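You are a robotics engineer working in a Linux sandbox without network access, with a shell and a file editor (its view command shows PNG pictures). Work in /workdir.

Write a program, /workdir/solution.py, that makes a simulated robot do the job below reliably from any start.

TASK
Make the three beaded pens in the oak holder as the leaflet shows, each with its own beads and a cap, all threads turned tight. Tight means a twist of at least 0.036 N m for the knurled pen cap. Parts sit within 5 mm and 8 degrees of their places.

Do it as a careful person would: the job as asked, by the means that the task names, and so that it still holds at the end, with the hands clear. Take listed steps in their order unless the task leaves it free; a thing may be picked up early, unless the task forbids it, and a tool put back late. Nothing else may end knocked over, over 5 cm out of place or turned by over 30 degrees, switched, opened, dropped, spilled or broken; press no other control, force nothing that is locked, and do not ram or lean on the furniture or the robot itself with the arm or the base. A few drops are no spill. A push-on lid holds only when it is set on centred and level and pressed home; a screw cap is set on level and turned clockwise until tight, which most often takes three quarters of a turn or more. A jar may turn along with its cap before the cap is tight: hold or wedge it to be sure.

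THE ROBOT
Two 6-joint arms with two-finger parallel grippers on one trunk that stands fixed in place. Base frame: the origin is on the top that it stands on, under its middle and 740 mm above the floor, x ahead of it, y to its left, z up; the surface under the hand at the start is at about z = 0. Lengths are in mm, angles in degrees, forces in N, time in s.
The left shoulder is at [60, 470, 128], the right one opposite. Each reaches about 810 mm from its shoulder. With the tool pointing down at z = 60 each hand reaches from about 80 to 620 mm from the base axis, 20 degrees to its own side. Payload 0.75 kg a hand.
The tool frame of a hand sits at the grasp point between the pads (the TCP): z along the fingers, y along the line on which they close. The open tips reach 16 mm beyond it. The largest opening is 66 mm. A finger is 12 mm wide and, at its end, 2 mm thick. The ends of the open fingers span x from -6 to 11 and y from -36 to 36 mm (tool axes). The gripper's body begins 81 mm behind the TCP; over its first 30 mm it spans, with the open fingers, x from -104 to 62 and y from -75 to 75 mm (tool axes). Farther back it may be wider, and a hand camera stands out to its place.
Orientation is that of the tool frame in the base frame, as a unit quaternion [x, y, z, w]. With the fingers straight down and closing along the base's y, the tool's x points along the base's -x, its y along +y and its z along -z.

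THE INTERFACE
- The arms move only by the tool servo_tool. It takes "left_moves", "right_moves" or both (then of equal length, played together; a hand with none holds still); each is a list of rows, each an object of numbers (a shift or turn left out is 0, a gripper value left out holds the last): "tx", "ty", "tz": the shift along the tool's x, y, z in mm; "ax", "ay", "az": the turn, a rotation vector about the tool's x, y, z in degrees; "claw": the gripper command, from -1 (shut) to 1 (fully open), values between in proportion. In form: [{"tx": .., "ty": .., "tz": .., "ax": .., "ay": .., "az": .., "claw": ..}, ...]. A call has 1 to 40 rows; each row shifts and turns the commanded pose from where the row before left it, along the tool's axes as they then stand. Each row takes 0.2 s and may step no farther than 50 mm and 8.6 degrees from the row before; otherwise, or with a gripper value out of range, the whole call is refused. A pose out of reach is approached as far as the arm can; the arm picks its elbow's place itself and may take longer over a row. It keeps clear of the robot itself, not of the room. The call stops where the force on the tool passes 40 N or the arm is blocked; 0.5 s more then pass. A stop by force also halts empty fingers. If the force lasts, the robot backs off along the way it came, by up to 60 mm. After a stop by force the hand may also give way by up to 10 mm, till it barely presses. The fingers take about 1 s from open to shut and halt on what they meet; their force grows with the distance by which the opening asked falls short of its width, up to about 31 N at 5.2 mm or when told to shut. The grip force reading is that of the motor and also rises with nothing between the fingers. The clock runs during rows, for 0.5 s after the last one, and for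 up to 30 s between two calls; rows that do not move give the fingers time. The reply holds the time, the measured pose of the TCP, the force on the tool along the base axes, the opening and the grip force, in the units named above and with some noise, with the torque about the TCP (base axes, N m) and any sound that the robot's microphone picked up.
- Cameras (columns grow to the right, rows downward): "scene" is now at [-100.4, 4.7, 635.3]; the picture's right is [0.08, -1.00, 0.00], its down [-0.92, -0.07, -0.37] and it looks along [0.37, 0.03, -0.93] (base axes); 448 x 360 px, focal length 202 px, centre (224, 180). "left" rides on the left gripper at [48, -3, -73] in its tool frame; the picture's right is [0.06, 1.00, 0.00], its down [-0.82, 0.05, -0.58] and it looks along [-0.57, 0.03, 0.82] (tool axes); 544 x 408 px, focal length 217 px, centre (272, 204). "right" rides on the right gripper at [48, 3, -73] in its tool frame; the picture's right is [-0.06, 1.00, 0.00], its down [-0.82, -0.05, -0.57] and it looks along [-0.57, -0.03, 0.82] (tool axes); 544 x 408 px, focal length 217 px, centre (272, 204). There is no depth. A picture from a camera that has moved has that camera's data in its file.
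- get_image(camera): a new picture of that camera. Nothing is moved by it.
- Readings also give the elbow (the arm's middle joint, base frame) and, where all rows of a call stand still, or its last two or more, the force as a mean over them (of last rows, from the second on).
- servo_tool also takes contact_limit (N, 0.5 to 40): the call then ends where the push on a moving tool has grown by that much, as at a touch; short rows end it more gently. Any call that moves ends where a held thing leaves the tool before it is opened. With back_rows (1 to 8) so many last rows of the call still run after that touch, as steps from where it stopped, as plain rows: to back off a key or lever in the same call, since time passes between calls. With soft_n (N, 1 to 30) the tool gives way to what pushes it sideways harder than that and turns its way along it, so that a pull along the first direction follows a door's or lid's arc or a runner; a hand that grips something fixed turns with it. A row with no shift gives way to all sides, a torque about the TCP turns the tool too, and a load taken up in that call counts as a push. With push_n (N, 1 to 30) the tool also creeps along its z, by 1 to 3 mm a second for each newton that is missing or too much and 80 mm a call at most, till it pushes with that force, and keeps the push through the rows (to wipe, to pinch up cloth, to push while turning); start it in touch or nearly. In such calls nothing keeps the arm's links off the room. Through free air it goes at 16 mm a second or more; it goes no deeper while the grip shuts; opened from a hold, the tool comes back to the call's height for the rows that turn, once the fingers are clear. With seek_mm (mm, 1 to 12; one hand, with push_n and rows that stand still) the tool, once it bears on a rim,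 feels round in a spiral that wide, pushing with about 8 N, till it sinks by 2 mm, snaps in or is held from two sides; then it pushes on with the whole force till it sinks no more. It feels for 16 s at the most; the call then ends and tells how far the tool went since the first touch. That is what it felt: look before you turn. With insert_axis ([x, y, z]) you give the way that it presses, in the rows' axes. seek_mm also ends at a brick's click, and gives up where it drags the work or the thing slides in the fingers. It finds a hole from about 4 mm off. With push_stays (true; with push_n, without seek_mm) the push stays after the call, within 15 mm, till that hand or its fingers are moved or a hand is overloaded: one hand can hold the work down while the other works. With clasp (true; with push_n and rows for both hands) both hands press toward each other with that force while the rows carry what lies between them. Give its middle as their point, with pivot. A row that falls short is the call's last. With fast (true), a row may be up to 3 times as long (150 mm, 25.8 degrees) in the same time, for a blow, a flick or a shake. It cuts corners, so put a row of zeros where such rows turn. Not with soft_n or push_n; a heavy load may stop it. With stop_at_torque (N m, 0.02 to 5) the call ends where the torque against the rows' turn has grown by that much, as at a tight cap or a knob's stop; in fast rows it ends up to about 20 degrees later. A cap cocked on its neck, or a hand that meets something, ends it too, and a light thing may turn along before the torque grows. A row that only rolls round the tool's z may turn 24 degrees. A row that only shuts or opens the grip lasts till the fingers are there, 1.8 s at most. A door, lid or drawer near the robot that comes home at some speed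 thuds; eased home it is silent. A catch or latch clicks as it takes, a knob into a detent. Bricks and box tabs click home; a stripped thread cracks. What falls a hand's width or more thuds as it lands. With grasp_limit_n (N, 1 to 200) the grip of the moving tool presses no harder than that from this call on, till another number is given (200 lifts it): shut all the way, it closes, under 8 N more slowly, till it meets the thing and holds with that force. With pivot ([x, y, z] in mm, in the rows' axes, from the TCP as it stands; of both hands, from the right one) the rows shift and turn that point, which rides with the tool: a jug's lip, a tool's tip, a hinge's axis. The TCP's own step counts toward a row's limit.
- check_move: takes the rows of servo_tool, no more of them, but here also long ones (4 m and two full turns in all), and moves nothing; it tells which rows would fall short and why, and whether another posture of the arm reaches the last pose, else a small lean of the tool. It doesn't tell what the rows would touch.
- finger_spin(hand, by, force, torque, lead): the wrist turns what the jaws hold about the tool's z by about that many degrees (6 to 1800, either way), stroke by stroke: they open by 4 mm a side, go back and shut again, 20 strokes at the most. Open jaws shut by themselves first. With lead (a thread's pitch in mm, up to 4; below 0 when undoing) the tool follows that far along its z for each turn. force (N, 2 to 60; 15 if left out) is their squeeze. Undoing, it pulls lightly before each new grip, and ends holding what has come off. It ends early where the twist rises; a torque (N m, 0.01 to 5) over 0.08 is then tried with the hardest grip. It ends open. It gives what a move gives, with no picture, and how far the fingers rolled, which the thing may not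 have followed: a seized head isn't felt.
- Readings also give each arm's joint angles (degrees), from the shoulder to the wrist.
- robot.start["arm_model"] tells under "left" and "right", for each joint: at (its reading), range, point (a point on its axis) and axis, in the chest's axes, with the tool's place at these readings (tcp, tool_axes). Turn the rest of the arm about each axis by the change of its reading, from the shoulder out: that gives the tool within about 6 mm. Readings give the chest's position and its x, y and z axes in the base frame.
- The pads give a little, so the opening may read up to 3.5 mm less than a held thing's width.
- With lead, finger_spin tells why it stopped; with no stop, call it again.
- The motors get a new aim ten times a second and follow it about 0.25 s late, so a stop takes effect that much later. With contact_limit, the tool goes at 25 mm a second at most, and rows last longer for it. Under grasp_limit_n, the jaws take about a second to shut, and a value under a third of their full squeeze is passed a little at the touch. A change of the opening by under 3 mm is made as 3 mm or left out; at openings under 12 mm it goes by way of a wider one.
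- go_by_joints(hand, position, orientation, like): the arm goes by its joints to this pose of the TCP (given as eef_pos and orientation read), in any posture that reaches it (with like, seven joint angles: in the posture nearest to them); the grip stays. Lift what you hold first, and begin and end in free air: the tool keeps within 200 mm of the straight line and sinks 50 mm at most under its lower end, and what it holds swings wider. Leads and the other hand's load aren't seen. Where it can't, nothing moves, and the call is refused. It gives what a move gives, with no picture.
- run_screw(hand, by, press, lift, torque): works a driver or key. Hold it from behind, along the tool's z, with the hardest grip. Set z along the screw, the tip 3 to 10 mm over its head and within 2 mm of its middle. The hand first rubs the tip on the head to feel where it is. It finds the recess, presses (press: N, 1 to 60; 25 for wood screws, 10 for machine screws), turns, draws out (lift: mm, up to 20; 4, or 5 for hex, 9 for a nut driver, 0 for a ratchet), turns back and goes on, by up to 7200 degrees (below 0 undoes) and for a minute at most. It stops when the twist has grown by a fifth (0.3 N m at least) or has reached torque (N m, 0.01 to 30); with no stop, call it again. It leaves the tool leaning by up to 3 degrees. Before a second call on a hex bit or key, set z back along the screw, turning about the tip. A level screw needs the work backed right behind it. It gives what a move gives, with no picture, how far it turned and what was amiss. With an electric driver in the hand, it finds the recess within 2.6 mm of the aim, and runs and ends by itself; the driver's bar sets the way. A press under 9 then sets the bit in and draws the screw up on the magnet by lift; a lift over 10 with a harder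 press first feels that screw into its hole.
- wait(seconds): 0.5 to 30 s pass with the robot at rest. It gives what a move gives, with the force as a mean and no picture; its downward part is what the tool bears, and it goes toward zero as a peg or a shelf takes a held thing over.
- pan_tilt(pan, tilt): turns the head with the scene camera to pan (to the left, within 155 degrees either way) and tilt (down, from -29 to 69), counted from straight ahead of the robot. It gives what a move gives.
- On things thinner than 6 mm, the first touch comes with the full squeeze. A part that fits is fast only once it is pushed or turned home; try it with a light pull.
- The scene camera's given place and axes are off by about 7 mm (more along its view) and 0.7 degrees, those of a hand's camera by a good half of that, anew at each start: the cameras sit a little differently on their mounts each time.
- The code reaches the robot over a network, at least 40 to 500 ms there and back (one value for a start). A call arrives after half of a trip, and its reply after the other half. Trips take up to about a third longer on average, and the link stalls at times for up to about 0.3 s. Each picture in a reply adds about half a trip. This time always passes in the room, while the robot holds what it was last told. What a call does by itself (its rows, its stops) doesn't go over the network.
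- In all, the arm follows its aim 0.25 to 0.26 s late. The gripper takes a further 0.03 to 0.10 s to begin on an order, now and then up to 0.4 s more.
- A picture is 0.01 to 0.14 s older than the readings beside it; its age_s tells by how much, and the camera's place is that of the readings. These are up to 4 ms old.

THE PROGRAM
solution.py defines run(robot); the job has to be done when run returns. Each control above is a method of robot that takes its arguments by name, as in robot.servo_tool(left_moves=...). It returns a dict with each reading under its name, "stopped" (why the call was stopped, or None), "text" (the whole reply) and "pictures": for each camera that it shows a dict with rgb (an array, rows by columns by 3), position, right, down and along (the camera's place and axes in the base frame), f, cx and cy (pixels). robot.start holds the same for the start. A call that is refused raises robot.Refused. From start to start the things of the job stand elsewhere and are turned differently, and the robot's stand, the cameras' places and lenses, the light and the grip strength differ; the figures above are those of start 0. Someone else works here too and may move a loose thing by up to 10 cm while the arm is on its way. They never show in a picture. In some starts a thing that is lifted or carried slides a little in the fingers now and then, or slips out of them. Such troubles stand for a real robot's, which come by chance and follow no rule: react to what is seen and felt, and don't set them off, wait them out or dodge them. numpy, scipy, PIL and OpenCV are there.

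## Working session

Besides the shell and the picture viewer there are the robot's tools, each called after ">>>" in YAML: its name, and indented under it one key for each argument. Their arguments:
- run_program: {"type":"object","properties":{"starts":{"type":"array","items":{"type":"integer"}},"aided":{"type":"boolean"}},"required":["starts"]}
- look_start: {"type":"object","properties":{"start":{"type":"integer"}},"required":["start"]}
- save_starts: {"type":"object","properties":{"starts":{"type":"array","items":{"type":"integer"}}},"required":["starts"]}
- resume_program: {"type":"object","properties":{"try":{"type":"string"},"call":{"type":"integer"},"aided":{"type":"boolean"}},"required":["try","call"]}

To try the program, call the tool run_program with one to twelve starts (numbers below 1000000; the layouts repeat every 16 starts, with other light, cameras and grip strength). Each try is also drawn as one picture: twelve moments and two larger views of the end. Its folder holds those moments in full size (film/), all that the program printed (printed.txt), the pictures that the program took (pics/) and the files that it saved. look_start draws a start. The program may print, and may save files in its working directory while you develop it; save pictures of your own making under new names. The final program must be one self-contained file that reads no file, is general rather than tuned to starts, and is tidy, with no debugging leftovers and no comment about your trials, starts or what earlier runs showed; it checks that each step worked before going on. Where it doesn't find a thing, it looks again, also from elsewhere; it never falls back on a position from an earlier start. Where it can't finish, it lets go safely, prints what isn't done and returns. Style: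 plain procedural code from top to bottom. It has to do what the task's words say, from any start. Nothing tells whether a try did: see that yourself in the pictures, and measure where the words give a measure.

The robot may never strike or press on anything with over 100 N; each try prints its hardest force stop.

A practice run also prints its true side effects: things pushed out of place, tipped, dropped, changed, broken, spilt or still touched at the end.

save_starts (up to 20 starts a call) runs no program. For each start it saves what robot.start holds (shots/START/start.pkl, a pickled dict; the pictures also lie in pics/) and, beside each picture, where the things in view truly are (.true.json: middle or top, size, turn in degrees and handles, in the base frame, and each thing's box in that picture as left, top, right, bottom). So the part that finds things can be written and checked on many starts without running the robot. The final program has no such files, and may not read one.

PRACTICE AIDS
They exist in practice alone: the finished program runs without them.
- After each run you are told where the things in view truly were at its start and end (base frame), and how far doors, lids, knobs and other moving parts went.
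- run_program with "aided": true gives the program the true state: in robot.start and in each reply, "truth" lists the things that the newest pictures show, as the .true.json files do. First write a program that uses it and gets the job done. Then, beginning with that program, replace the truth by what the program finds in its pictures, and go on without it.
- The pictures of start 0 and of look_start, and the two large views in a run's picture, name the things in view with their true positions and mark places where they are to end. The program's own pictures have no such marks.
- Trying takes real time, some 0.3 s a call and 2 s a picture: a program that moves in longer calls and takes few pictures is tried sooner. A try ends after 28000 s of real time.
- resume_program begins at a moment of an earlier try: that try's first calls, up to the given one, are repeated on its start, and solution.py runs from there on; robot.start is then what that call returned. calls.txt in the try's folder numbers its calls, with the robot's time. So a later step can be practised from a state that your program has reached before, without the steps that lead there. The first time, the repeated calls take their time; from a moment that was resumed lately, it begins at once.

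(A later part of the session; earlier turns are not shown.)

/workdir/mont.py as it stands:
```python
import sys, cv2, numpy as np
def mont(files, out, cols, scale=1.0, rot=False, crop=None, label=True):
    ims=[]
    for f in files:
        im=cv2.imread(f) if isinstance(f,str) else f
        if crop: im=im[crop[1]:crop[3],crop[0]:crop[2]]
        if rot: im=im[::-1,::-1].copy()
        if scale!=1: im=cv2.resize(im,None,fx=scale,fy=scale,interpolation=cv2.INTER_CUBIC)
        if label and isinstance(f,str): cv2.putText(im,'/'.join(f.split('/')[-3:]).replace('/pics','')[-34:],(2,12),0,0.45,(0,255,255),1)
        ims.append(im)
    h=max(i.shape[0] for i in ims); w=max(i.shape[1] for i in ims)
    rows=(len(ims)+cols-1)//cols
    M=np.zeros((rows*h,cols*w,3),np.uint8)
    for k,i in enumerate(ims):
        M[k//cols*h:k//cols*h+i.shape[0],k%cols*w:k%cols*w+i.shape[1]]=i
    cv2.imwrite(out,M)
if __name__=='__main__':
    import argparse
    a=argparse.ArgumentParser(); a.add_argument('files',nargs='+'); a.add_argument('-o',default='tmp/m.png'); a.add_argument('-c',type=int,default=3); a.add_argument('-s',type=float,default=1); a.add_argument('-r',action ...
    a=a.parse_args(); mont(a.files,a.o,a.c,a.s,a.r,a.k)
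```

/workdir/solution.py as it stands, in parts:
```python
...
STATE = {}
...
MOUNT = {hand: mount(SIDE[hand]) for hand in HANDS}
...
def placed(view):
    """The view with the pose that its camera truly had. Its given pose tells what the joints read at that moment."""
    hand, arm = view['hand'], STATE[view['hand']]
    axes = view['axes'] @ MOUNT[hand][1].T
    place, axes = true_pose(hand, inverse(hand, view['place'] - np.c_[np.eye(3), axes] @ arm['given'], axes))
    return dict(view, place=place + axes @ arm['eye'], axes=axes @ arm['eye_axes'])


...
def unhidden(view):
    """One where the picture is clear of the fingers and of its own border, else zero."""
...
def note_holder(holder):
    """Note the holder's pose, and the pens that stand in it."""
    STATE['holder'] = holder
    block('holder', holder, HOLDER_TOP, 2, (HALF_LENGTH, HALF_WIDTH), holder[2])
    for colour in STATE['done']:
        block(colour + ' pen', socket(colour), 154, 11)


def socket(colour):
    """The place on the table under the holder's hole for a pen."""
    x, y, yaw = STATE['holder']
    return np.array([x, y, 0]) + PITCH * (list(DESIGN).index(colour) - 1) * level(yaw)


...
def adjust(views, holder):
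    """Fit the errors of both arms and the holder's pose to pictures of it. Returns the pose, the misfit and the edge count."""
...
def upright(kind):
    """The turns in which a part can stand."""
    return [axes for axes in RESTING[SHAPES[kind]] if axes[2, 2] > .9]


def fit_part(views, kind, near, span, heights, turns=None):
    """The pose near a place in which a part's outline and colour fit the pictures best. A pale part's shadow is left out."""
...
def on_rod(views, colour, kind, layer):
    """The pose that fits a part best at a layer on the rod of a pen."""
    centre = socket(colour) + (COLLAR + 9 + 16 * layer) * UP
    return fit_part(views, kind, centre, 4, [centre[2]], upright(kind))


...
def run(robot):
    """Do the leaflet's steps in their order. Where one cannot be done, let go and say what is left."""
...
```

View /workdir/tmp/m.png

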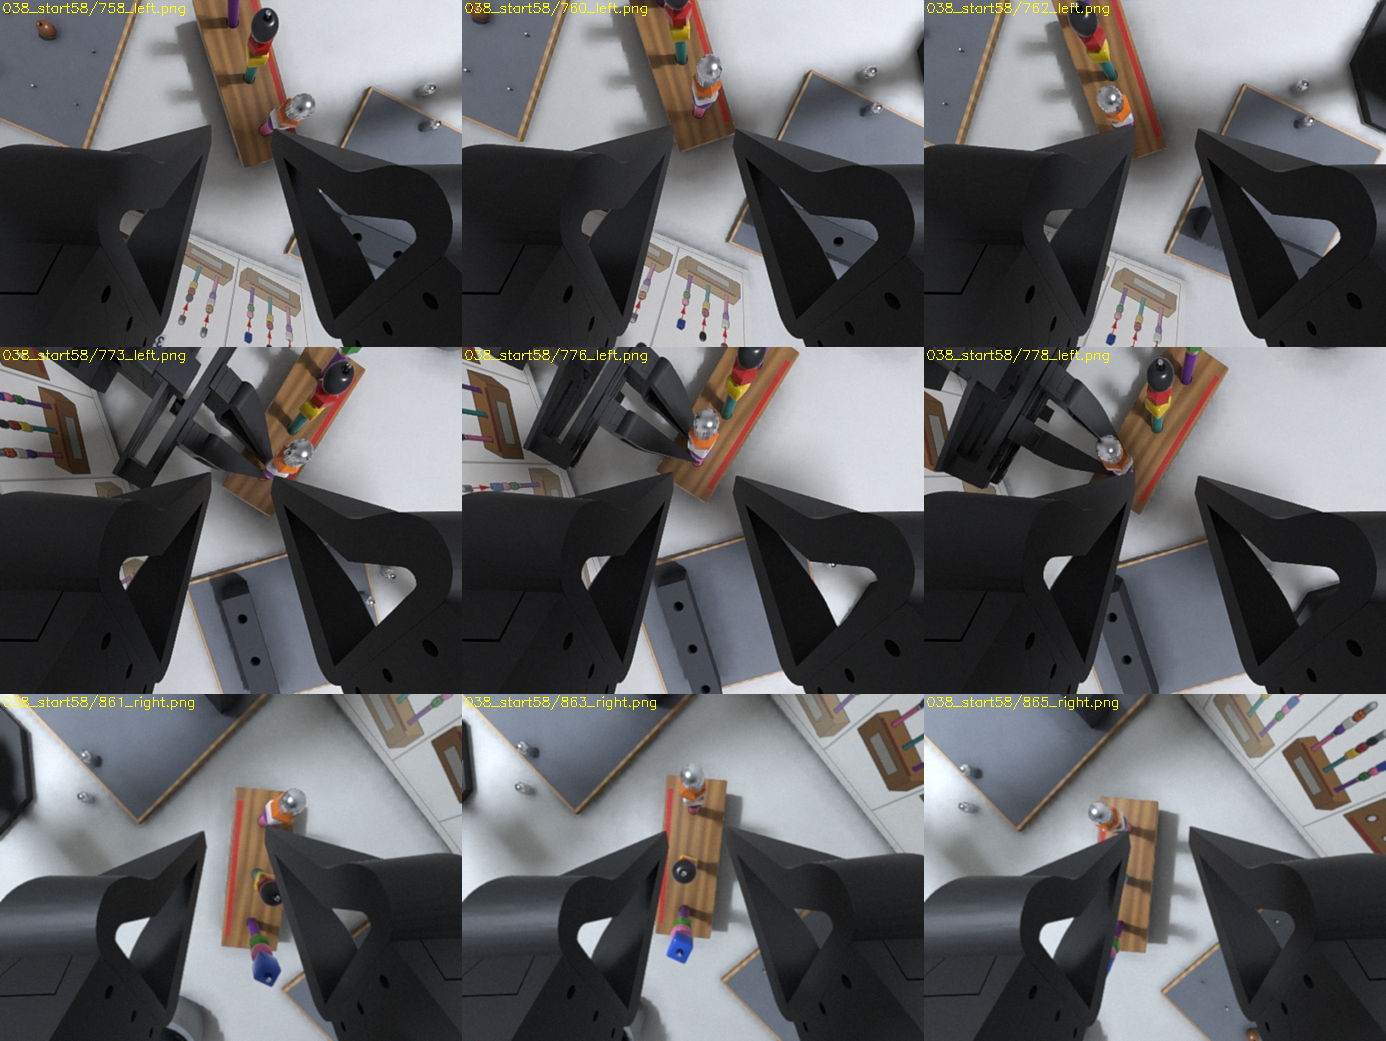

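```bash
cd /workdir; cat > off.py <<'E'
"""Offline replay of pictures of a final (log-less) run."""
import glob, json, importlib.util, pickle, os, numpy as np, cv2
from PIL import Image
def load(src='solution.py'):
    spec=importlib.util.spec_from_file_location('sol',src); S=importlib.util.module_from_spec(spec); spec.loader.exec_module(S); return S
def pics(run):
    fs=sorted(glob.glob(f'runs/{run}/pics/*.json'),key=lambda f:int(os.path.basename(f).split('_')[0]))
    return [(int(os.path.basename(f).split('_')[0]),os.path.basename(f)[:-5].split('_')[1],f) for f in fs if not f.endswith('.true.json')]
def raw(S,f,cam,opening):
    p=json.load(open(f)); p['rgb']=np.array(Image.open(f[:-5]+'.png').convert('RGB'))
    axes=S.Rotation.from_matrix(np.transpose([p['right'],p['down'],p['along']])).as_matrix()
    v=dict(image=p['rgb'].astype(np.float32),place=np.array(p['position'],float),axes=axes,focus=p['f'],centre=np.array([p['cx'],p['cy']])-.5)
    if cam!='scene':
        ta=axes@S.MOUNT[cam][1].T
        v.update(hand=cam,opening=opening,reading=(v['place']-ta@S.MOUNT[cam][0],ta))
    return v
def calib(S,run,holder):
    S.STATE.update(blocks={},parts={},failed=[],done={},strokes={},busy=None,chance=np.random.default_rng(0))
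    for h in S.HANDS: S.STATE[h]=dict(zero=np.zeros(6),shift=np.zeros(3),load=np.zeros((0,3)),origin=None)
    c=f'tmp/cal_{run}.pkl'
    if os.path.exists(c):
        st=pickle.load(open(c,'rb')); S.STATE.update(st); return
    P=[p for p in pics(run) if p[0]>0 and p[1]!='scene'][:18]
    hd,rest,count=S.adjust([raw(S,f,cam,66) for n,cam,f in P],np.array(holder,float))
    print('calib',hd.round(1),round(rest,2),round(count))
    S.note_holder(hd)
    pickle.dump({k:S.STATE[k] for k in ('left','right','holder')},open(c,'wb'))
def view(S,run,n,opening=32):
    _,cam,f=next(p for p in pics(run) if p[0]==n)
    v=S.placed(raw(S,f,cam,opening))
    return dict(v,image=v['image']/S.STATE[cam]['white'],free=S.unhidden(v))
E
cat > t60.py <<'E'
from off import *
S=load(); run='038_start58'
calib(S,run,[258,94,-139])
print(S.STATE['holder'], S.socket('pink'))
for ns in ([758,760,762],[773,776,778],[861,863,865]):
    vs=[view(S,run,n) for n in ns]
    p=S.on_rod(vs,'pink','cap',3); print(ns,p['centre'].round(1),round(p['clear'],2),round(p['colour'],2),round(p['score'],2))
    p=S.fit_part(vs,'cap',S.socket('pink')+146*S.UP,25,[140,143,146,149,152],S.upright('cap')); print('   wide',p['centre'].round(1),round(p['clear'],2),round(p['colour'],2))
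print([(n,c[0]) for n,c,f in pics(run) if n>865][:200])
E
python t60.py
```

```text
calib [ 248.3   93.9 -139.6] 0.6 122
[ 248.31796666   93.90745806 -139.64608441] [294.04152826 132.7578881    0.        ]
[758, 760, 762] [290.3 134.  146. ] 0.89 1.0 1.84
   wide [290.6 133.9 147.2] 0.91 1.0
[773, 776, 778] [292.5 133.3 146. ] 0.93 1.0 1.89
   wide [292.4 133.2 145.4] 0.93 1.0
[861, 863, 865] [292.  134.8 146. ] 0.6 0.78 1.57
   wide [291.6 134.  149. ] 0.61 1.0
[(870, 'l'), (872, 'l'), (874, 'l'), (876, 'l'), (878, 'l'), (880, 'l'), (882, 'l'), (884, 'l'), (888, 'r'), (890, 'r'), (893, 'r'), (895, 'r'), (897, 'r'), (899, 'r'), (901, 'r'), (903, 'r'), (907, 'l'), (910, 'l'), (912, 'l'), (914, 'l'), (916, 'l'), (921, 'l'), (923, 'l'), (925, 'l'), (936, 'r'), (940, 'l'), (942, 'l'), (944, 'l'), (964, 'r'), (968, 'l'), (970, 'l'), (972, 'l'), (975, 'l'), (977, 'l'), (979, 'l'), (981, 'l'), (983, 'l'), (1003, 'r'), (1007, 'l'), (1009, 'l'), (1011, 'l'), (1013, 'l'), (1015, 'l'), (1017, 'l'), (1019, 'l'), (1039, 'r'), (1043, 'l'), (1045, 'l'), (1047, 'l'), (1067, 'r'), (1075, 'l'), (1077, 'l'), (1079, 'l'), (1082, 'l'), (1084, 'l'), (1086, 'l'), (1089, 'l'), (1091, 'l'), (1093, 'l'), (1095, 'l'), (1097, 'l'), (1099, 'l'), (1101, 'l'), (1103, 'l'), (1107, 'r'), (1109, 'r'), (1111, 'r'), (1113, 'r'), (1115, 'r'), (1117, 'r'), (1119, 'r'), (1121, 'r'), (1125, 'l'), (1127, 'l'), (1131, 'l'), (1133, 'l'), (1135, 'l'), (1137, 'l'), (1139, 'l'), (1141, 'l'), (1143, 'l'), (1145, 'l'), (1147, 'l'), (1149, 'l'), (1151, 'l'), (1153, 'l'), (1155, 'l'), (1157, 'l'), (1159, 'l'), (1161, 'l'), (1163, 'l'), (1165, 'l'), (1167, 'l'), (1169, 'l'), (1171, 'l'), (1173, 'l'), (1175, 'l'), (1177, 'l'), (1181, 'l'), (1183, 'l'), (1185, 'l'), (1188, 'l'), (1190, 'l'), (1192, 'l'), (1194, 'l'), (1200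, 'l'), (1202, 'l'), (1204, 'l'), (1213, 'r'), (1217, 'l'), (1219, 'l'), (1221, 'l'), (1223, 'l'), (1225, 'l'), (1227, 'l'), (1229, 'l'), (1231, 'l'), (1233, 'l'), (1235, 'l'), (1237, 'l'), (1239, 'l'), (1241, 'l'), (1243, 'l'), (1245, 'l'), (1247, 'l'), (1249, 'l'), (1251, 'l'), (1253, 'l'), (1274, 'r'), (1278, 'l'), (1280, 'l'), (1282, 'l'), (1284, 'l'), (1292, 'l'), (1294, 'l'), (1296, 'l'), (1299, 'l'), (1301, 'l'), (1303, 'l'), (1305, 'l'), (1307, 'l'), (1309, 'l'), (1311, 'l'), (1313, 'l'), (1317, 'r'), (1320, 'r'), (1322, 'r'), (1324, 'r'), (1326, 'r'), (1328, 'r'), (1330, 'r'), (1332, 'r'), (1336, 'l'), (1339, 'l'), (1347, 'l'), (1349, 'l'), (1351, 'l'), (1473, 'l'), (1475, 'l'), (1477, 'l'), (1479, 'l'), (1481, 'l'), (1483, 'l'), (1485, 'l'), (1487, 'l'), (1491, 'r'), (1493, 'r'), (1495, 'r'), (1497, 'r'), (1499, 'r'), (1501, 'r'), (1503, 'r'), (1505, 'r'), (1509, 'l'), (1512, 'l'), (1514, 'l'), (1516, 'l'), (1518, 'l'), (1520, 'l'), (1522, 'l'), (1524, 'l'), (1526, 'l'), (1528, 'l'), (1530, 'l'), (1532, 'l'), (1534, 'l'), (1536, 'l'), (1538, 'l'), (1541, 'l'), (1543, 'l'), (1545, 'l'), (1547, 'l'), (1549, 'l'), (1551, 'l'), (1553, 'l'), (1555, 'l'), (1557, 'l'), (1559, 'l'), (1563, 'l'), (1565, 'l')]
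```

```bash
cd /workdir; cat > t61.py <<'E'
import sys
from off import *
run=sys.argv[1]
# time of each picture, from the get_image calls
T=[l.split() for l in open(f'runs/{run}/calls.txt')]
gi=[(int(t[0]),float(t[1])) for t in T if t[3].startswith('get_image')]
P=[p for p in pics(run) if p[0]>0]
print(len(gi),len(P))
last=None
for (c,t),(n,cam,f) in zip(gi,P[-len(gi):]):
    if float(sys.argv[2])<t<float(sys.argv[3]):
        if last and t-last>15: print('\n  gap',round(t-last))
        print(f'{n}{cam[0]}@{t:.0f}',end=' '); last=t
E
python t61.py 038_start53 1200 3000
```

```text
385 385
783r@1201 786r@1205 
  gap 18
790l@1224 792l@1225 795l@1227 797l@1234 804l@1249 806l@1251 808l@1253 
  gap 19
818r@1273 825l@1286 827l@1288 829l@1289 834l@1302 
  gap 24
844r@1326 846r@1327 848r@1329 
  gap 18
856l@1346 858l@1348 860l@1349 863l@1354 865l@1356 867l@1358 869l@1366 872l@1368 874l@1375 876l@1377 878l@1379 882r@1386 884r@1388 886r@1390 888r@1398 890r@1400 892r@1408 894r@1410 896r@1412 899r@1416 902r@1426 
  gap 29
912r@1455 914r@1456 916r@1458 
  gap 238
1012l@1696 1014l@1698 1016l@1699 
  gap 16
1020l@1715 1022l@1716 1024l@1718 1026l@1729 
  gap 17
1036l@1746 1038l@1747 1040l@1749 1042l@1754 
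  gap 18
1053l@1773 1055l@1774 1057l@1776 1059l@1778 1066l@1790 1068l@1792 1070l@1794 
  gap 26
1084r@1820 1091l@1834 1093l@1836 1095l@1837 1099l@1850 
  gap 21
1108r@1872 1110r@1873 1112r@1875 
  gap 50
1131l@1925 1133l@1926 1135l@1928 1139l@1939 1141l@1941 1143l@1949 1145l@1950 1147l@1953 1149l@1960 1151l@1962 1154l@1964 1158r@1971 1160r@1973 1162r@1975 1164r@1982 1166r@1985 1168r@1993 1170r@1995 1172r@1997 1175r@2001 
  gap 22
1179l@2023 1181l@2024 1183l@2026 1185l@2030 
  gap 20
1195l@2050 1197l@2051 1199l@2053 1201l@2058 
  gap 23
1212l@2081 1214l@2083 1216l@2084 1218l@2087 1225l@2099 1227l@2101 1229l@2104 
  gap 20
1240r@2124 1247l@2138 1249l@2139 1251l@2141 1255l@2153 
  gap 18
1263r@2171 1265r@2172 1267r@2174 
  gap 229
1351l@2402 1353l@2404 1355l@2405 1358l@2412 1360l@2413 1362l@2414 1365l@2418 1367l@2419 1370l@2420 1373l@2424 1375l@2425 1377l@2427 1380l@2434 1382l@2435 1384l@2436 1386l@2440 1391l@2449 1393l@2452 1395l@2453 
  gap 26
1409r@2479 1416l@2492 1418l@2494 1420l@2496 1424l@2509 
  gap 22
1433r@2531 1435r@2532 1437r@2534 
  gap 90
1473l@2624 1475l@2626 1477l@2627 1481l@2638 1483l@2640 1485l@2642 1487l@2650 1489l@2653 1491l@2660 1493l@2662 1495l@2664 1499r@2671 1501r@2674 1503r@2676 1505r@2683 1507r@2686 1510r@2693 1512r@2695 1514r@2697 1517r@2702 1520r@2715 
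  gap 23
1529r@2738 1531r@2739 1533r@2741 
  gap 202
1613l@2943 1615l@2944 1617l@2946 
```

View /workdir/runs/038_start53/film.png

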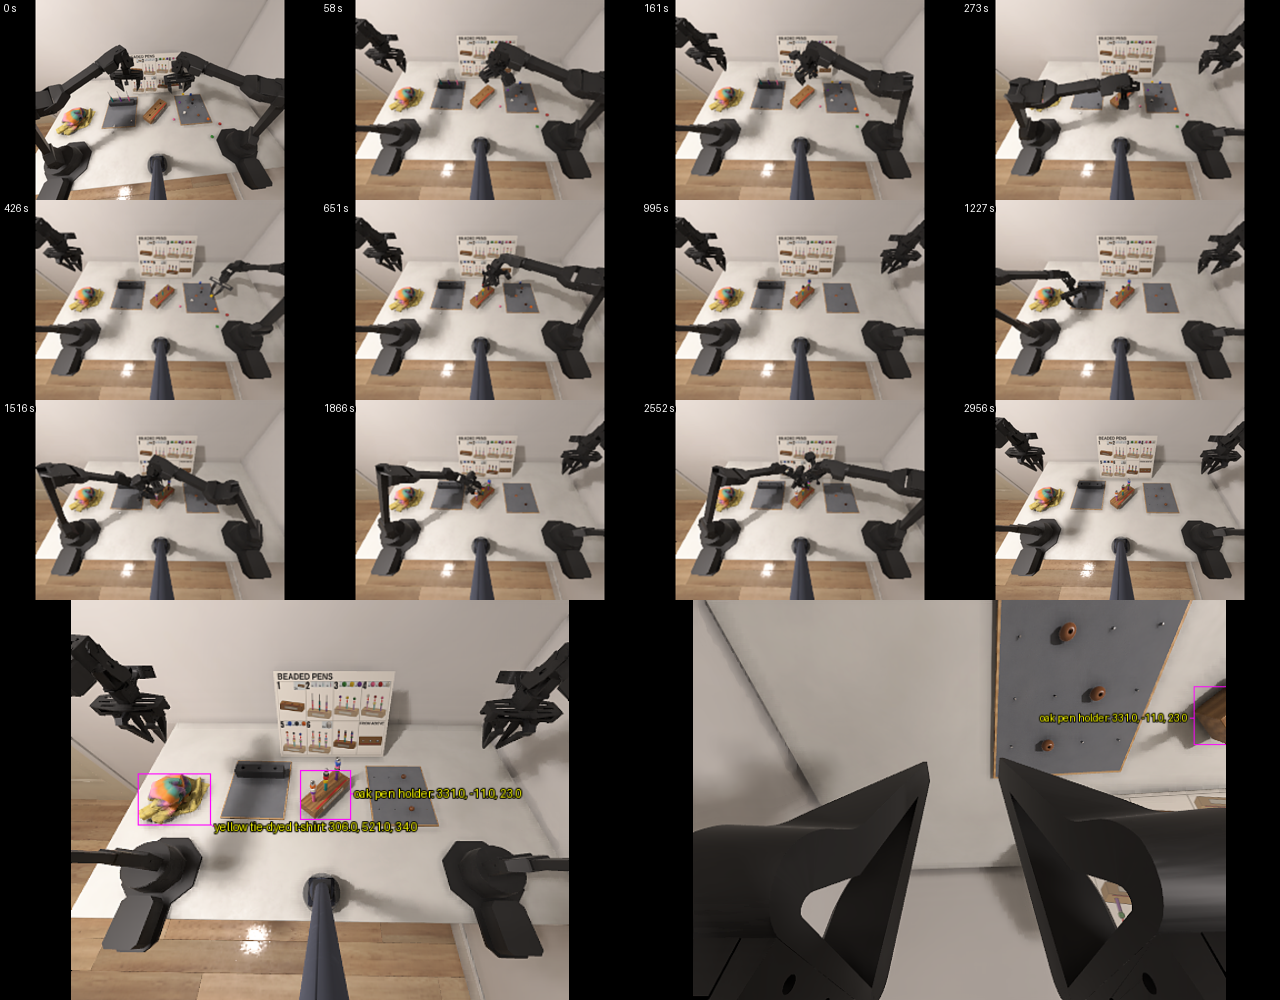

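```bash
cd /workdir; P=runs/038_start53/pics; python mont.py $P/844_right.png $P/846_right.png $P/848_right.png $P/1093_left.png $P/1108_right.png $P/1110_right.png $P/1112_right.png $P/1133_left.png $P/1418_left.png $P/1433_right.png $P/1435_right.png $P/1475_left.png -c 4 -s 1.5 -k 160 20 400 220; python - <<'E'
T=[l.split() for l in open('/workdir/runs/038_start53/calls.txt')]
for a,b in ((1870,1926),(2530,2625)):
    print(' '.join(f"{t[0]}:{t[1]}" for t in T if a<float(t[1])<b))
E
grep -v "^$" runs/038_start53/calls.txt | grep -vE "(servo_tool|get_image|go_by_joints|pan_tilt)$" | head
```

```text
1044:1871.7 1045:1871.8 1046:1873.1 1047:1873.2 1048:1875.0 1049:1875.1 1050:1884.1 1051:1885.1 1052:1886.9 1053:1888.7 1054:1890.1 1055:1894.7 1056:1896.1 1057:1900.7 1058:1902.5 1059:1904.3 1060:1905.7 1061:1907.1 1062:1908.3 1063:1913.2 1064:1914.6 1065:1915.8 1066:1916.6 1067:1924.8 1068:1924.9
1364:2531.1 1365:2531.2 1366:2532.4 1367:2532.5 1368:2533.8 1369:2533.9 1370:2542.4 1371:2544.3 1372:2546.1 1373:2547.4 1374:2551.8 1375:2553.2 1376:2557.4 1377:2559.2 1378:2561.0 1379:2562.4 1380:2566.6 1381:2568.0 1382:2572.2 1383:2574.0 1384:2575.4 1385:2579.6 1386:2581.0 1387:2585.2 1388:2587.0 1389:2588.8 1390:2590.2 1391:2594.4 1392:2595.8 1393:2600.1 1394:2601.8 1395:2603.9 1396:2605.4 1397:2606.8 1398:2608.0 1399:2613.4 1400:2614.8 1401:2616.0 1402:2616.8 1403:2624.1 1404:2624.2
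```

View /workdir/tmp/m.png

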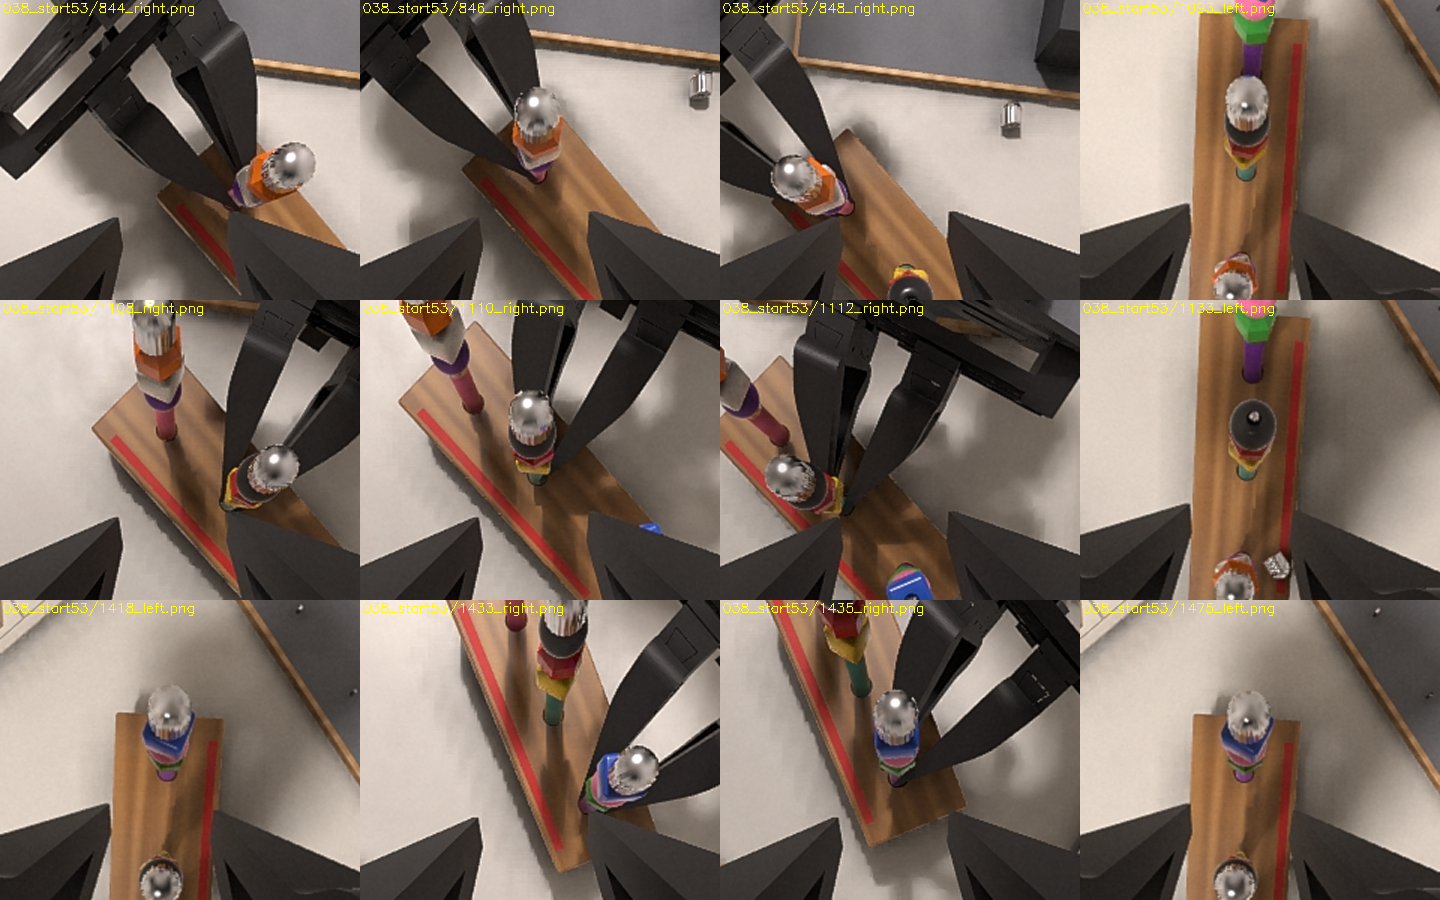

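```bash
cd /workdir; cat src/dev_log.py; cat t26.py; awk '$1>1780 && $1<1950' runs/037_start37/out.txt | cut -c1-200
```

```text
import pickle
np.set_printoptions(precision=2, suppress=True, linewidth=250)
LOG = []
def out(*a):
    print('%6.1f' % STATE['reply']['time_s'], *[round(float(x), 2) if isinstance(x, (float, np.floating)) else x for x in a], file=open('out.txt', 'a'))
def slim(r): return {k: v for k, v in r.items() if k not in ('pictures', 'truth', 'arm_model', 'text')}
def log_move(hand, aims, last):
    r = STATE['reply']
    if last: LOG.append(dict(kind='move', h=hand, aim=aims[-1], r=slim(r)))
    extra = [l for l in r['text'].split('\n') if not l.startswith(('time_s', 'left_', 'right_', 'chest', 'head')) and 'joints allow' not in l and not l.startswith(('hardest', 'stops so'))]
    if extra: out('   text:', ' | '.join(extra)[:300])
def log_drive(hand, path, way):
    LOG[-1].update(path=np.array(path[-6:]), way=way, sag=STATE[hand]['sag'], q=read_joints(hand))
def log_pic(camera, reply):
    import sys, copy
    f = sys._getframe(2); names = []
    while f and len(names) < 4: names.append(f.f_code.co_name); f = f.f_back
    LOG.append(dict(kind='pic', h=camera, pic=reply['pictures'][camera], truth=reply.get('truth'), tag=STATE.get('tag', ''), by=[n for n in names if n != 'look'], r=slim(STATE['reply']),
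                    arm=copy.deepcopy(STATE.get(camera)), holder=STATE.get('holder')))
    if reply.get('truth') is not None:
        STATE['truth'] = reply['truth']
def tag(t): STATE['tag'] = t
def truth(name):
    return [t for t in STATE.get('truth', []) if name in t['name']]
def tshow(name):
    return [(t['name'], t['centre'], t['yaw'], t['tilt']) for t in truth(name)]
def mine(p):
    if not STATE.get('truth'): return np.array(p, float)
    if 'H' not in STATE:
        STATE['H'] = [t for e in LOG if e['kind'] == 'pic' and e['tag'] == 'cal' for t in e['truth'] if 'holder' in t['name']][-1]; STATE['h0'] = STATE['holder']
    t = STATE['H']; h = STATE['h0']
    return np.r_[h[:2], 0] + rot_z(wrap(h[2] - t['yaw'])) @ (np.array(p) - [*t['centre'][:2], 0])
def err(name, p):
    T = [t for t in STATE.get('truth') or [] if (t['name'].startswith(name) and (name.endswith('pen') or t['name'].endswith('bead'))) or (name == 'cap' and t['name'].endswith('cap'))]
    if not T: return '-'
    t = min(T, key=lambda t: norm(mine(t['centre']) - p))
    return 'err', p - mine(t['centre']), t['tilt']
def save():
    for e in LOG:
        if e['kind'] == 'pic' and 'rgb' in e['pic']:
            e['pic'] = dict(e['pic']); e['png'] = cv2.imencode('.png', e['pic'].pop('rgb'))[1].tobytes()
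    pickle.dump(LOG, open('log.pkl', 'wb'))


import sys
from dev import *
import devlib as L
run,t0,t1=sys.argv[1],float(sys.argv[2]),float(sys.argv[3])
for e in load(run):
    if e['kind']=='move' and t0<=e['r']['time_s']<=t1:
        h=e['h']; r=e['r']
        q=L.inverse(h,np.array(r[h+'_eef_pos']),L.Rotation.from_quat(r[h+'_orientation']).as_matrix())
        print(r['time_s'],h[0],'q',q[:3],q[5].round(),'lead',e['aim']-q,'z',r[h+'_eef_pos'][2],'F',np.array(r[h+'_ft_force']),r[h+'_opening'], 'STOP' if r['stopped'] else '')
1791.3    cap 0.1 0.14 1.69 1.54
1791.3 examine cap [203.2  267.95   9.4 ] clear 0.85 colour 1.0 [-0.22 -0.14  0.97] 0.24 [0. 0. 1.] ('err', array([ 0.42, -0.16,  1.4 ]), 0)
1791.3    on table 1.4
1795.9 hover [ 0.2 -0.1  0. ] 0.9 1.0 grip [  0. 373.  29.]
1799.8 arrive 2 [ 0.53  1.04 -0.1 ]
1801.2 grip cap 13.2 height -0.08
1811.8    rod terms [1.14 1.24 0.56]
1811.8 top bead [  0.6  -0.3 130. ] 1.03 1.0 rod [  0.9  -0.4 143. ] 2.95 ('err', array([ 1.11, -0.11, 69.  ]), 0)
1811.8    in hand -0.5 2.25
1825.2 arrive 7 [0.6  0.12 1.48]
1826.4    dip 8 4.89 [ 1.09 -0.56 -4.89]
1827.7    dip 12 9.65 [ 1.28 -0.64 -9.65]
1828.9    dip 16 10.65 [  1.79  -1.35 -10.65]
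1830.1    dip 20 10.75 [  1.8   -1.16 -10.75]
1830.1 peck cap yaw -20.59 lean 29.18 centre 147.22
1830.1      truth [('purple pen blank', [379.0, -51.0, 74.0], 130.0, 1)] ('err', array([ 1.36, -0.39, -0.78]), 1)
1844.3 pull test 0.0 0.92 from [  -5.91 -171.04  173.61] 319.42 [('purple pen blank', [379.0, -51.0, 88.0], 130.0, 1)]
1854.3 THREADED cap 0.84 1.0 [  3.7  -1.9 146. ] ('err', array([ 1.9 ,  0.37, -2.  ]), 1)
1868.0 find holder [ 0.55 -0.59 -0.04] 73.0
1868.0 plan right lean 0.0 yaw -70.0 11 left [  41.43   43.48   76.55   80.06   59.35 -112.11]
1886.9 arrive 3 [ 0.67 -0.03  0.23]
1895.7 cap [  0.8   0.4 146. ] 0.94 1.0 ('err', array([ 1.53,  1.06, -3.  ]), 0)
1909.3 arrive 2 [0.02 0.78 0.77]
1915.4 stroke 100 spot [ 2.5   0.2  14.46] [ 2.7  -1.17 14.38] 13.0 10.0 [] 0.07
1925.2 arrive 2 [-1.16  0.26  0.48]
1936.8 TROUBLE in close_pen the right hand has no proper hold of its part
1948.8 THREADED cap 0.3 0.0 [  3.9  -4.5 146. ] ('err', array([ 50.9 , -42.52,   0.  ]), 1)
```

```bash
cd /workdir; python build.py dev exp.py; cp tmp/final_038.py solution.py; python t26.py 037_start37 1896 1940; echo; python t26.py 037_start37 2235 2290; grep -E "stroke " runs/037_start37/out.txt | cut -c1-120 | head -60; cat src/i_caps.py | sed -n 60,100p
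```

```text
1905.7 r q [51.56 37.14 42.5 ] -58.0 lead [ 0.27 -2.08 -0.1   0.05 -0.18 -0.14] z 185.3 F [12.1 14.9  5. ] 32.2 
1907.5 r q [51.57 35.37 49.38] -58.0 lead [-0.26 -0.32 -0.26  0.08 -0.03  0.24] z 165.9 F [-0.7  1.3  4.4] 32.2 
1909.3 r q [51.57 35.87 48.98] -57.0 lead [-0.26 -0.4   0.03 -0.04 -0.12  0.18] z 163.4 F [0.7 0.9 3.4] 32.2 
1910.8 r q [51.55 35.86 48.57] -57.0 lead [ 0.02 -1.29 -0.17  0.23 -0.43  0.05] z 165.6 F [-5.4 -7.6 -3. ] 13.0 
1915.4 r q [51.29 36.16 48.05] 42.0 lead [-0.34 -1.39 -0.13  0.15  0.18  0.51] z 165.5 F [5.7 6.5 3.8] 13.0 
1916.8 r q [51.28 35.96 48.63] 42.0 lead [ 0.02 -1.11 -1.15  0.23  0.2  -0.03] z 164.3 F [-4.2 -5.7 -3.4] 32.0 
1921.5 r q [51.56 36.03 49.27] -57.0 lead [ 0.28 -2.06 -0.15  0.    0.19 -0.53] z 160.4 F [11.6 14.1  3.4] 32.0 
1923.3 r q [51.55 35.95 48.56] -57.0 lead [-0.23 -0.9   0.55  0.09 -0.48 -0.01] z 164.8 F [-2.8 -2.7  1.3] 32.0 
1925.2 r q [51.64 35.4  49.85] -58.0 lead [-0.3  -0.52 -0.03 -0.03 -0.05  0.05] z 163.1 F [0.  1.2 4.2] 32.0 
1926.6 r q [51.62 35.38 49.88] -58.0 lead [ 0.03 -1.28 -0.6   0.23 -0.12  0.08] z 163.1 F [-5.2 -6.5 -3.4] 0.0 
1928.0 r q [51.64 35.44 49.5 ] -58.0 lead [-0.02 -1.35 -0.19  0.22 -0.23  0.01] z 164.6 F [-0.9 -2.  -0.6] 32.0 
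1929.3 r q [51.61 36.52 41.41] -57.0 lead [ 0.03 -0.41 -1.21  0.15  0.37  0.05] z 196.6 F [-11.2 -13.7  -5.6] 32.0 
1934.1 r q [  5.82 -17.    99.87] 7.0 lead [-0.53 -0.76 -0.34  0.16  0.1   0.26] z 270.1 F [6.3 1.8 5. ] 32.0 
1935.5 l q [41.4  43.54 76.15] -111.0 lead [ 0.02 -1.31 -0.52  0.43  0.01 -0.19] z 76.3 F [-5.3  3.5 -1.9] 32.0 
1936.8 l q [36.51 38.8  81.77] -113.0 lead [-0.31 -1.82 -0.63  0.12  0.61 -0.16] z 93.2 F [10.  -8.1 -4.4] 32.0 

2242.6 r q [51.72 37.48 42.21] -58.0 lead [ 0.34 -2.33  0.25 -0.06 -0.4   0.09] z 183.7 F [13.7 16.4  5.1] 32.0 
2244.4 r q [51.87 35.15 50.15] -57.0 lead [-0.31 -0.09 -0.9   0.1   0.39  0.08] z 163.8 F [0.6 0.9 3.8] 32.0 
2246.3 r q [51.84 35.92 49.03] -57.0 lead [-0.4  -0.16 -0.77  0.21  0.25 -0.05] z 162.6 F [0.  1.8 3.7] 32.0 
2247.7 r q [51.78 36.02 48.97] -57.0 lead [ 0.12 -1.45 -0.28 -0.   -0.07  0.11] z 162.0 F [ 8.4 10.4  2.9] 13.0 
2252.4 r q [51.25 36.15 48.81] 42.0 lead [-0.07 -1.46  0.09  0.13  0.03  0.42] z 161.6 F [5.4 8.  3.3] 13.0 
2253.8 r q [51.26 36.05 48.59] 42.0 lead [ 0.06 -1.24 -0.11  0.04 -0.47 -0.09] z 163.8 F [ -8.8 -10.3  -4.1] 32.0 
2258.4 r q [51.79 36.08 49.7 ] -57.0 lead [ 0.28 -2.16 -0.45  0.1  -0.17 -0.72] z 157.6 F [ 1.3  0.9 -3.4] 32.0 
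2260.4 r q [51.76 35.6  49.28] -57.0 lead [-0.21 -0.53 -0.03 -0.02 -0.15 -0.18] z 164.3 F [0.2 0.7 3.3] 32.0 
2262.2 r q [51.73 36.19 48.33] -57.0 lead [-0.19 -0.88  0.81 -0.02 -0.62 -0.07] z 163.8 F [-0.1  0.4  2.5] 32.0 
2263.6 r q [51.71 36.26 48.43] -57.0 lead [ 0.08 -1.43 -0.44  0.13 -0.28  0.08] z 162.6 F [-7.  -8.7 -0.5] 13.2 
2268.3 r q [51.25 35.77 49.34] 42.0 lead [-0.03 -1.66 -0.37  0.07  0.26  0.48] z 162.4 F [ 4.3  5.  -1. ] 13.2 
2269.7 r q [51.27 35.86 49.17] 43.0 lead [ 0.04 -1.43 -0.17  0.11 -0.46 -0.21] z 162.5 F [ 0.8  0.  -0.6] 32.2 
2274.3 r q [51.76 36.02 49.41] -57.0 lead [ 0.31 -1.75 -0.16 -0.03 -0.14 -0.04] z 159.7 F [7.2 8.5 3.3] 32.2 
2276.2 r q [51.88 35.38 49.66] -57.0 lead [-0.33 -0.32 -0.41 -0.02  0.12  0.13] z 164.3 F [0.9 0.5 2.9] 32.2 
2278.0 r q [51.59 35.94 49.3 ] -57.0 lead [-0.17 -0.42 -0.54 -0.02  0.26  0.16] z 161.0 F [-3.  -2.   1.2] 32.2 
2279.8 r q [51.95 35.77 49.31] -57.0 lead [-0.45 -0.29 -0.62  0.21  0.18  0.08] z 162.5 F [0.3 1.1 4.3] 32.2 
2281.3 r q [51.81 35.59 49.7 ] -57.0 lead [ 0.21 -1.18 -0.72  0.   -0.02  0.04] z 162.1 F [-3.5 -4.8 -0.1] 13.2 
2285.9 r q [51.28 35.71 49.53] 42.0 lead [-0.02 -1.   -0.56  0.15  0.26  0.49] z 162.0 F [7.8 8.1 2.6] 13.0 
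2287.4 r q [51.24 35.69 49.64] 42.0 lead [ 0.11 -1.33 -0.45 -0.05 -0.12 -0.02] z 161.6 F [6.6 9.2 2.9] 32.0 
1148.3 stroke 100 spot [ 0.48  1.32 11.89] [ 1.46  0.25 12.44] 13.2 10.0 [] 0.12
1167.8 stroke 200 spot [ 1.24 -0.46  8.3 ] [1.68 0.55 9.67] 12.8 10.0 [] 0.09
1183.9 stroke 300 spot [ 3.05 -0.21  8.97] [ 2.78 -0.04  8.83] 13.0 10.0 [] 0.09
1197.9 stroke 400 spot [ 0.76  0.1  10.1 ] [1.15 0.58 9.18] 13.2 10.0 [] 0.11
1214.1 stroke 500 spot [ 1.37  0.19 10.84] [ 1.74  0.23 10.77] 13.0 10.0 [] 0.13
1231.9 stroke 600 spot [ 2.12 -1.52  9.89] [1.16 0.24 8.62] 13.0 10.0 [] 0.08
1247.8 stroke 700 spot [ 0.85 -0.13  7.79] [1.83 0.55 7.59] 12.8 10.0 [] 0.11
1261.8 stroke 800 spot [ 1.76 -0.08 14.39] [ 2.29  0.65 13.58] 13.2 10.0 [] 0.07
1275.7 stroke 900 spot [ 2.56 -0.51 12.9 ] [ 2.62  0.3  12.61] 13.2 10.0 [] 0.12
1293.3 stroke 1000 spot [ 2.68 -0.49 14.63] [ 3.45  0.77 13.35] 13.2 10.0 [] 0.08
1314.8 stroke 1100 spot [ 4.03 -0.9  13.79] [ 3.36  0.26 12.54] 13.0 10.0 [([287.0, 28.0, 77.0], 95.0, 1), ([287.0, 29.0
1332.7 stroke 1200 spot [ 0.23 -0.43 11.63] [ 0.74  0.58 10.48] 13.0 10.0 [([288.0, 29.0, 76.0], 95.0, 1), ([288.0, 30.0
1347.0 stroke 1300 spot [ 2.82 -0.73 11.  ] [3.08 0.05 9.69] 13.0 10.0 [([288.0, 28.0, 77.0], 95.0, 1), ([288.0, 29.0, 1
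1364.8 stroke 1400 spot [ 2.51 -0.64 12.37] [ 3.3  -1.04 11.89] 13.2 9.8 [([288.0, 28.0, 77.0], 95.0, 1), ([287.0, 29.0,
1379.0 stroke 1500 spot [ 2.65 -0.16 10.37] [ 4.33 -0.53  9.69] 13.0 10.0 [([287.0, 29.0, 77.0], 89.0, 1), ([287.0, 29.0
1393.2 stroke 1600 spot [ 2.53  0.37 10.17] [ 3.25 -0.7  10.17] 13.0 10.0 [([287.0, 29.0, 76.0], 77.0, 1), ([287.0, 30.0
1551.4 stroke 100 spot [ 1.91 -0.04  9.55] [-0.53 -0.49  9.24] 13.0 9.8 [] 0.11
1570.8 stroke 200 spot [ 0.89  0.01 10.67] [-0.96 -0.29 10.51] 13.0 9.8 [] 0.1
1588.7 stroke 300 spot [1.27 0.73 9.33] [-0.48 -0.38  9.41] 13.2 9.8 [] 0.1
1604.5 stroke 400 spot [ 2.87 -0.32 10.05] [ 1.36 -1.12  9.63] 13.2 9.8 [] 0.1
1622.2 stroke 500 spot [ 1.98 -1.74  8.46] [ 0.36 -1.61  8.03] 13.2 9.8 [] 0.1
1636.2 stroke 600 spot [ 0.66 -0.64 10.39] [-1.51 -0.4  10.85] 13.0 9.8 [] 0.11
1653.9 stroke 700 spot [ 1.57 -1.02 10.13] [ 0.65 -1.58  8.98] 13.0 9.8 [] 0.1
1671.7 stroke 800 spot [ 0.14 -0.56  9.93] [-2.14 -0.19 10.82] 13.0 10.0 [] 0.13
1689.5 stroke 900 spot [ 3.01  0.7  10.94] [ 1.84 -0.2  10.33] 13.0 10.0 [] 0.09
1707.1 stroke 1000 spot [ 0.86 -0.04  8.03] [-0.8  -0.18  8.16] 13.0 10.0 [] 0.08
1721.4 stroke 1100 spot [ 0.36 -0.35 11.57] [-0.64 -1.2  11.15] 13.0 10.0 [([333.0, -12.0, 75.0], -90.0, 1), ([332.0, -1
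1735.6 stroke 1200 spot [ 1.56 -0.13 10.49] [-0.56 -1.31  9.29] 13.2 10.0 [([333.0, -12.0, 74.0], -91.0, 0), ([332.0, -1
1751.7 stroke 1300 spot [ 1.74 -0.77  9.03] [ 0.4  -1.    8.48] 13.2 10.0 [([333.0, -12.0, 74.0], -94.0, 1), ([332.0, -1
1915.4 stroke 100 spot [ 2.5   0.2  14.46] [ 2.7  -1.17 14.38] 13.0 10.0 [] 0.07
2252.4 stroke 100 spot [ 2.59  0.46 10.89] [ 4.18  0.21 10.48] 13.0 10.0 [] 0.09
2268.3 stroke 200 spot [ 1.93  0.73 11.5 ] [ 3.69  0.29 11.26] 13.2 10.0 [] 0.04
2285.9 stroke 300 spot [ 1.46 -0.96 11.04] [ 2.92  0.59 10.88] 13.0 10.0 [] 0.11
2300.1 stroke 400 spot [ 0.43 -0.08  9.88] [ 1.05  0.43 10.03] 13.0 10.0 [] 0.09
2316.0 stroke 500 spot [ 0.81  0.25 10.11] [ 0.63  1.49 10.3 ] 13.0 10.0 [] 0.11
2331.9 stroke 600 spot [ 1.62 -0.08 11.07] [ 3.41  0.82 10.72] 13.2 10.0 [] 0.1
2347.8 stroke 700 spot [ 1.45 -0.4   7.88] [2.77 0.83 7.5 ] 13.2 10.0 [] 0.12
2361.8 stroke 800 spot [ 3.13 -0.07  9.95] [3.89 0.6  9.79] 13.2 10.0 [] 0.09
2377.6 stroke 900 spot [ 2.1   1.12 11.23] [ 3.18  0.81 11.56] 13.0 10.0 [] 0.12
2391.6 stroke 1000 spot [ 2.83  0.26 10.95] [ 4.04  0.61 10.31] 13.0 10.0 [] 0.07
2405.8 stroke 1100 spot [ 1.97 -0.23 11.24] [ 4.11  0.41 10.62] 13.0 10.0 [([377.0, -51.0, 75.0], 130.0, 1), ([377.0, -5
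2423.7 stroke 1200 spot [ 1.16  0.19 11.23] [ 2.31  1.14 11.29] 13.2 10.0 [([378.0, -51.0, 74.0], 129.0, 0), ([377.0, -5
2437.8 stroke 1300 spot [ 1.38 -0.13 12.57] [ 3.61  1.35 12.31] 13.0 10.0 [([377.0, -51.0, 74.0], 119.0, 0), ([377.0, -5
    """Whether a cap has had all its turns, the last strokes with clearly more twist than the first, or twice as many."""
    angles, twists = np.reshape(STATE['strokes'][colour], (-1, 2)).T
    if angles.sum() < THREAD:
        return False
    return np.median(twists[-3:]) > np.median(twists[angles.cumsum() < 900]) + .06 or angles.sum() >= 2 * THREAD


def turn_cap(hand, stroke, other, colour):
    """Turn a cap stroke by stroke till it is tight. From then on the pen slips round in the other hand."""
    cap, angle = find_cap(hand, colour), 10 * (len(stroke) - 1)
    way = [viewpoint(hand, cap, axes, CAP_GRIP) for axes in stroke]
    above = viewpoint(hand, cap + 14 * UP, stroke[0], CAP_GRIP)
    travel(hand, viewpoint(hand, cap + 25 * UP, stroke[0], CAP_GRIP), 32)
    for _ in range(0, THREAD + 700, angle):
        if is_tight(colour):
            return
        arrive(hand, way[0], above - way[0], 1.2)
        set_jaws(hand, 0)
        check_grip(hand, 'cap')
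        check_grip(other, 'pen')
        turned = _  #DEV
        if turned > 900: tag('stroke %s %d' % (colour, turned)); look(other)  #DEV
        place, axes = pose(hand)
        drive(hand, [viewpoint(hand, cap, later, (cap - place) @ axes * [1, 0, 1]) for later in stroke[1:]])
        STATE['strokes'][colour].append((angle, STATE['reply'][hand + '_torque'][2]))
        out('stroke', turned + angle, 'spot', (cap - place) @ axes, (cap - pose(hand)[0]) @ pose(hand)[1], opening(hand), opening(other), [t[1:] for t in tshow(colour + ' pen') + tshow('cap') + tshow('holder') if norm(mine(t[1])[:2] - cap[:2]) < 9 or 'holder' in t[0]] * (turned > 900), STATE['reply'][hand + '_torque'][2])  #DEV
        set_jaws(hand, 32)
        drive(hand, way[-2::-1])


def tighten(colour):
    """Hold a pen's barrel with one hand, and turn its cap tight with the other."""
    find_holder(use(STATE['busy'] or nearer(socket(colour))))
    stroke, hand, other, way = plan_hands(colour)
    out('plan', hand, 'lean', heading([-stroke[0][2, 2], stroke[0][2, 0]]), 'yaw', heading(stroke[0][:, 0]), len(stroke), other, way[-1])  #DEV
    travel(use(other), way[0], 32)
    try:
        drive(other, way[1:3])
        arrive(other, way[-1], way[2] - way[-1], .8)
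        set_jaws(other, 0)
        check_grip(other, 'pen')
```

```bash
cd /workdir; cat dev.py ds.py; grep -n "tag(" src/*.py | cut -c1-160; grep -hE "THREADED cap| cap \[" runs/03[567]_*/out.txt | grep -v examine | awk '{ if ($2=="THREADED") print "T",$4,$5; else { for(i=1;i<=NF;i++) if ($i ~ /\]$/) {print "F",$(i+1),$(i+2); break} } }' | sort -k2 -n | head -40
```

```text
import pickle, cv2, numpy as np, glob
from mont import mont
np.set_printoptions(precision=2,suppress=True,linewidth=220)
def load(run): return pickle.load(open(f'runs/{run}/log.pkl','rb'))
def rgb(e): return e['pic']['rgb'] if 'rgb' in e['pic'] else cv2.imdecode(np.frombuffer(e['png'],np.uint8),1)
def pics(run,tag=None,h=None): return [e for e in load(run) if e['kind']=='pic' and (tag is None or e['tag'].startswith(tag)) and (h is None or e['h']==h)]
def bgr(e,g=1.): return (255*(rgb(e)/255.)**g).astype(np.uint8)[...,::-1].copy()
def runs(n): return sorted([p.split('/')[1] for p in glob.glob(f'runs/{n:03d}_*/log.pkl')],key=lambda s:int(s.split('start')[1]))
def view_of(L,e,cal=True):
    """L = devlib module"""
    L.STATE['reply']=e['r']
    if e['h']!='scene':
        L.STATE[e['h']]=dict(e['arm'])
        if 'eye_shift' in e['arm']: L.STATE[e['h']]['given']=np.r_[e['arm']['eye_shift'],L.MOUNT[e['h']][0]]
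    v=L.as_view(e['h'],dict(e['pic'],rgb=rgb(e)))
    if e['h']=='scene': return dict(v,image=v['image']/L.whitest([v['image']]),free=L.unhidden(v))
    if not cal: return v
    v=L.placed(v)
    return dict(v,image=v['image']/L.STATE[e['h']]['white'],free=L.unhidden(v))
from dev import *
import devlib as L
from devlib import STATE
L.out=lambda *a: None
def frame(P):
    H=[t for e in P if e['tag']=='cal' and e['truth'] for t in e['truth'] if 'holder' in t['name']][-1]
    h=[e['holder'] for e in P if e.get('holder') is not None][0]
    d=L.wrap(h[2]-H['yaw'])
    return lambda p: np.r_[h[:2],0]+L.rot_z(d)@(np.array(p)-[*H['centre'][:2],0]), d
def triples(P,prefix,by=None):
    out=[];cur=[]
    for i,e in enumerate(P):
        ok=e['tag'].startswith(prefix) and (by is None or by in e['by']) and 'find_holder' not in e['by']
        if ok and (not cur or cur[-1][0]==i-1): cur.append((i,e))
        else: cur=[(i,e)] if ok else []
        if len(cur)==3: out.append(cur); cur=[]
    return out
def kind_of(t):
    n=t['name']
    return 'cap' if n.endswith('cap') else n.split()[0] if n.endswith('bead') else None
ALL=runs(30)+runs(33)+runs(35)
src/c_see.py:249:    tag('holder')  #DEV
src/dev_log.py:22:def tag(t): STATE['tag'] = t
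src/e_survey.py:122:    tag('survey')  #DEV
src/f_pick.py:95:    tag('top ' + kind)  #DEV
src/f_pick.py:110:        tag('side ' + kind)  #DEV
src/f_pick.py:147:    tag('hover ' + part['kind'])  #DEV
src/g_pens.py:49:        tag('pen ' + colour)  #DEV
src/g_pens.py:73:    tag('over ' + colour)  #DEV
src/g_pens.py:96:    tag('pen in ' + colour)  #DEV
src/h_thread.py:79:        tag('pull')  #DEV
src/h_thread.py:106:        tag('rod %s %s' % (colour, kind))  #DEV
src/h_thread.py:120:        tag('peck ' + kind); look(hand); out('     truth', tshow(colour + ' pen'), err(kind, pose(hand)[0] + pose(hand)[1] @ HELD))  #DEV
src/h_thread.py:136:    tag('is on ' + kind)  #DEV
src/i_caps.py:51:    tag('find cap')  #DEV
src/i_caps.py:81:        if turned > 900: tag('stroke %s %d' % (colour, turned)); look(other)  #DEV
src/j_run.py:29:        tag('cal')  #DEV
T 0.3 0.0
T 0.34 0.0
T 0.47 0.34
T 0.48 0.63
T 0.49 0.0
T 0.54 0.66
T 0.56 0.0
T 0.57 0.35
T 0.58 0.3
T 0.63 0.97
T 0.65 0.98
T 0.65 0.98
T 0.66 0.98
T 0.69 1.0
T 0.71 0.96
T 0.71 0.98
T 0.72 1.0
T 0.73 1.0
T 0.76 0.97
T 0.76 1.0
T 0.77 1.0
T 0.77 1.0
T 0.78 0.96
T 0.78 0.98
T 0.78 1.0
F 0.79 0.83
F 0.79 0.95
F 0.79 0.96
T 0.79 0.78
T 0.79 0.91
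T 0.79 0.92
T 0.79 1.0
F 0.8 0.99
T 0.8 1.0
F 0.81 0.87
F 0.81 0.9
T 0.81 0.91
T 0.81 0.96
T 0.81 0.99
T 0.81 1.0
```

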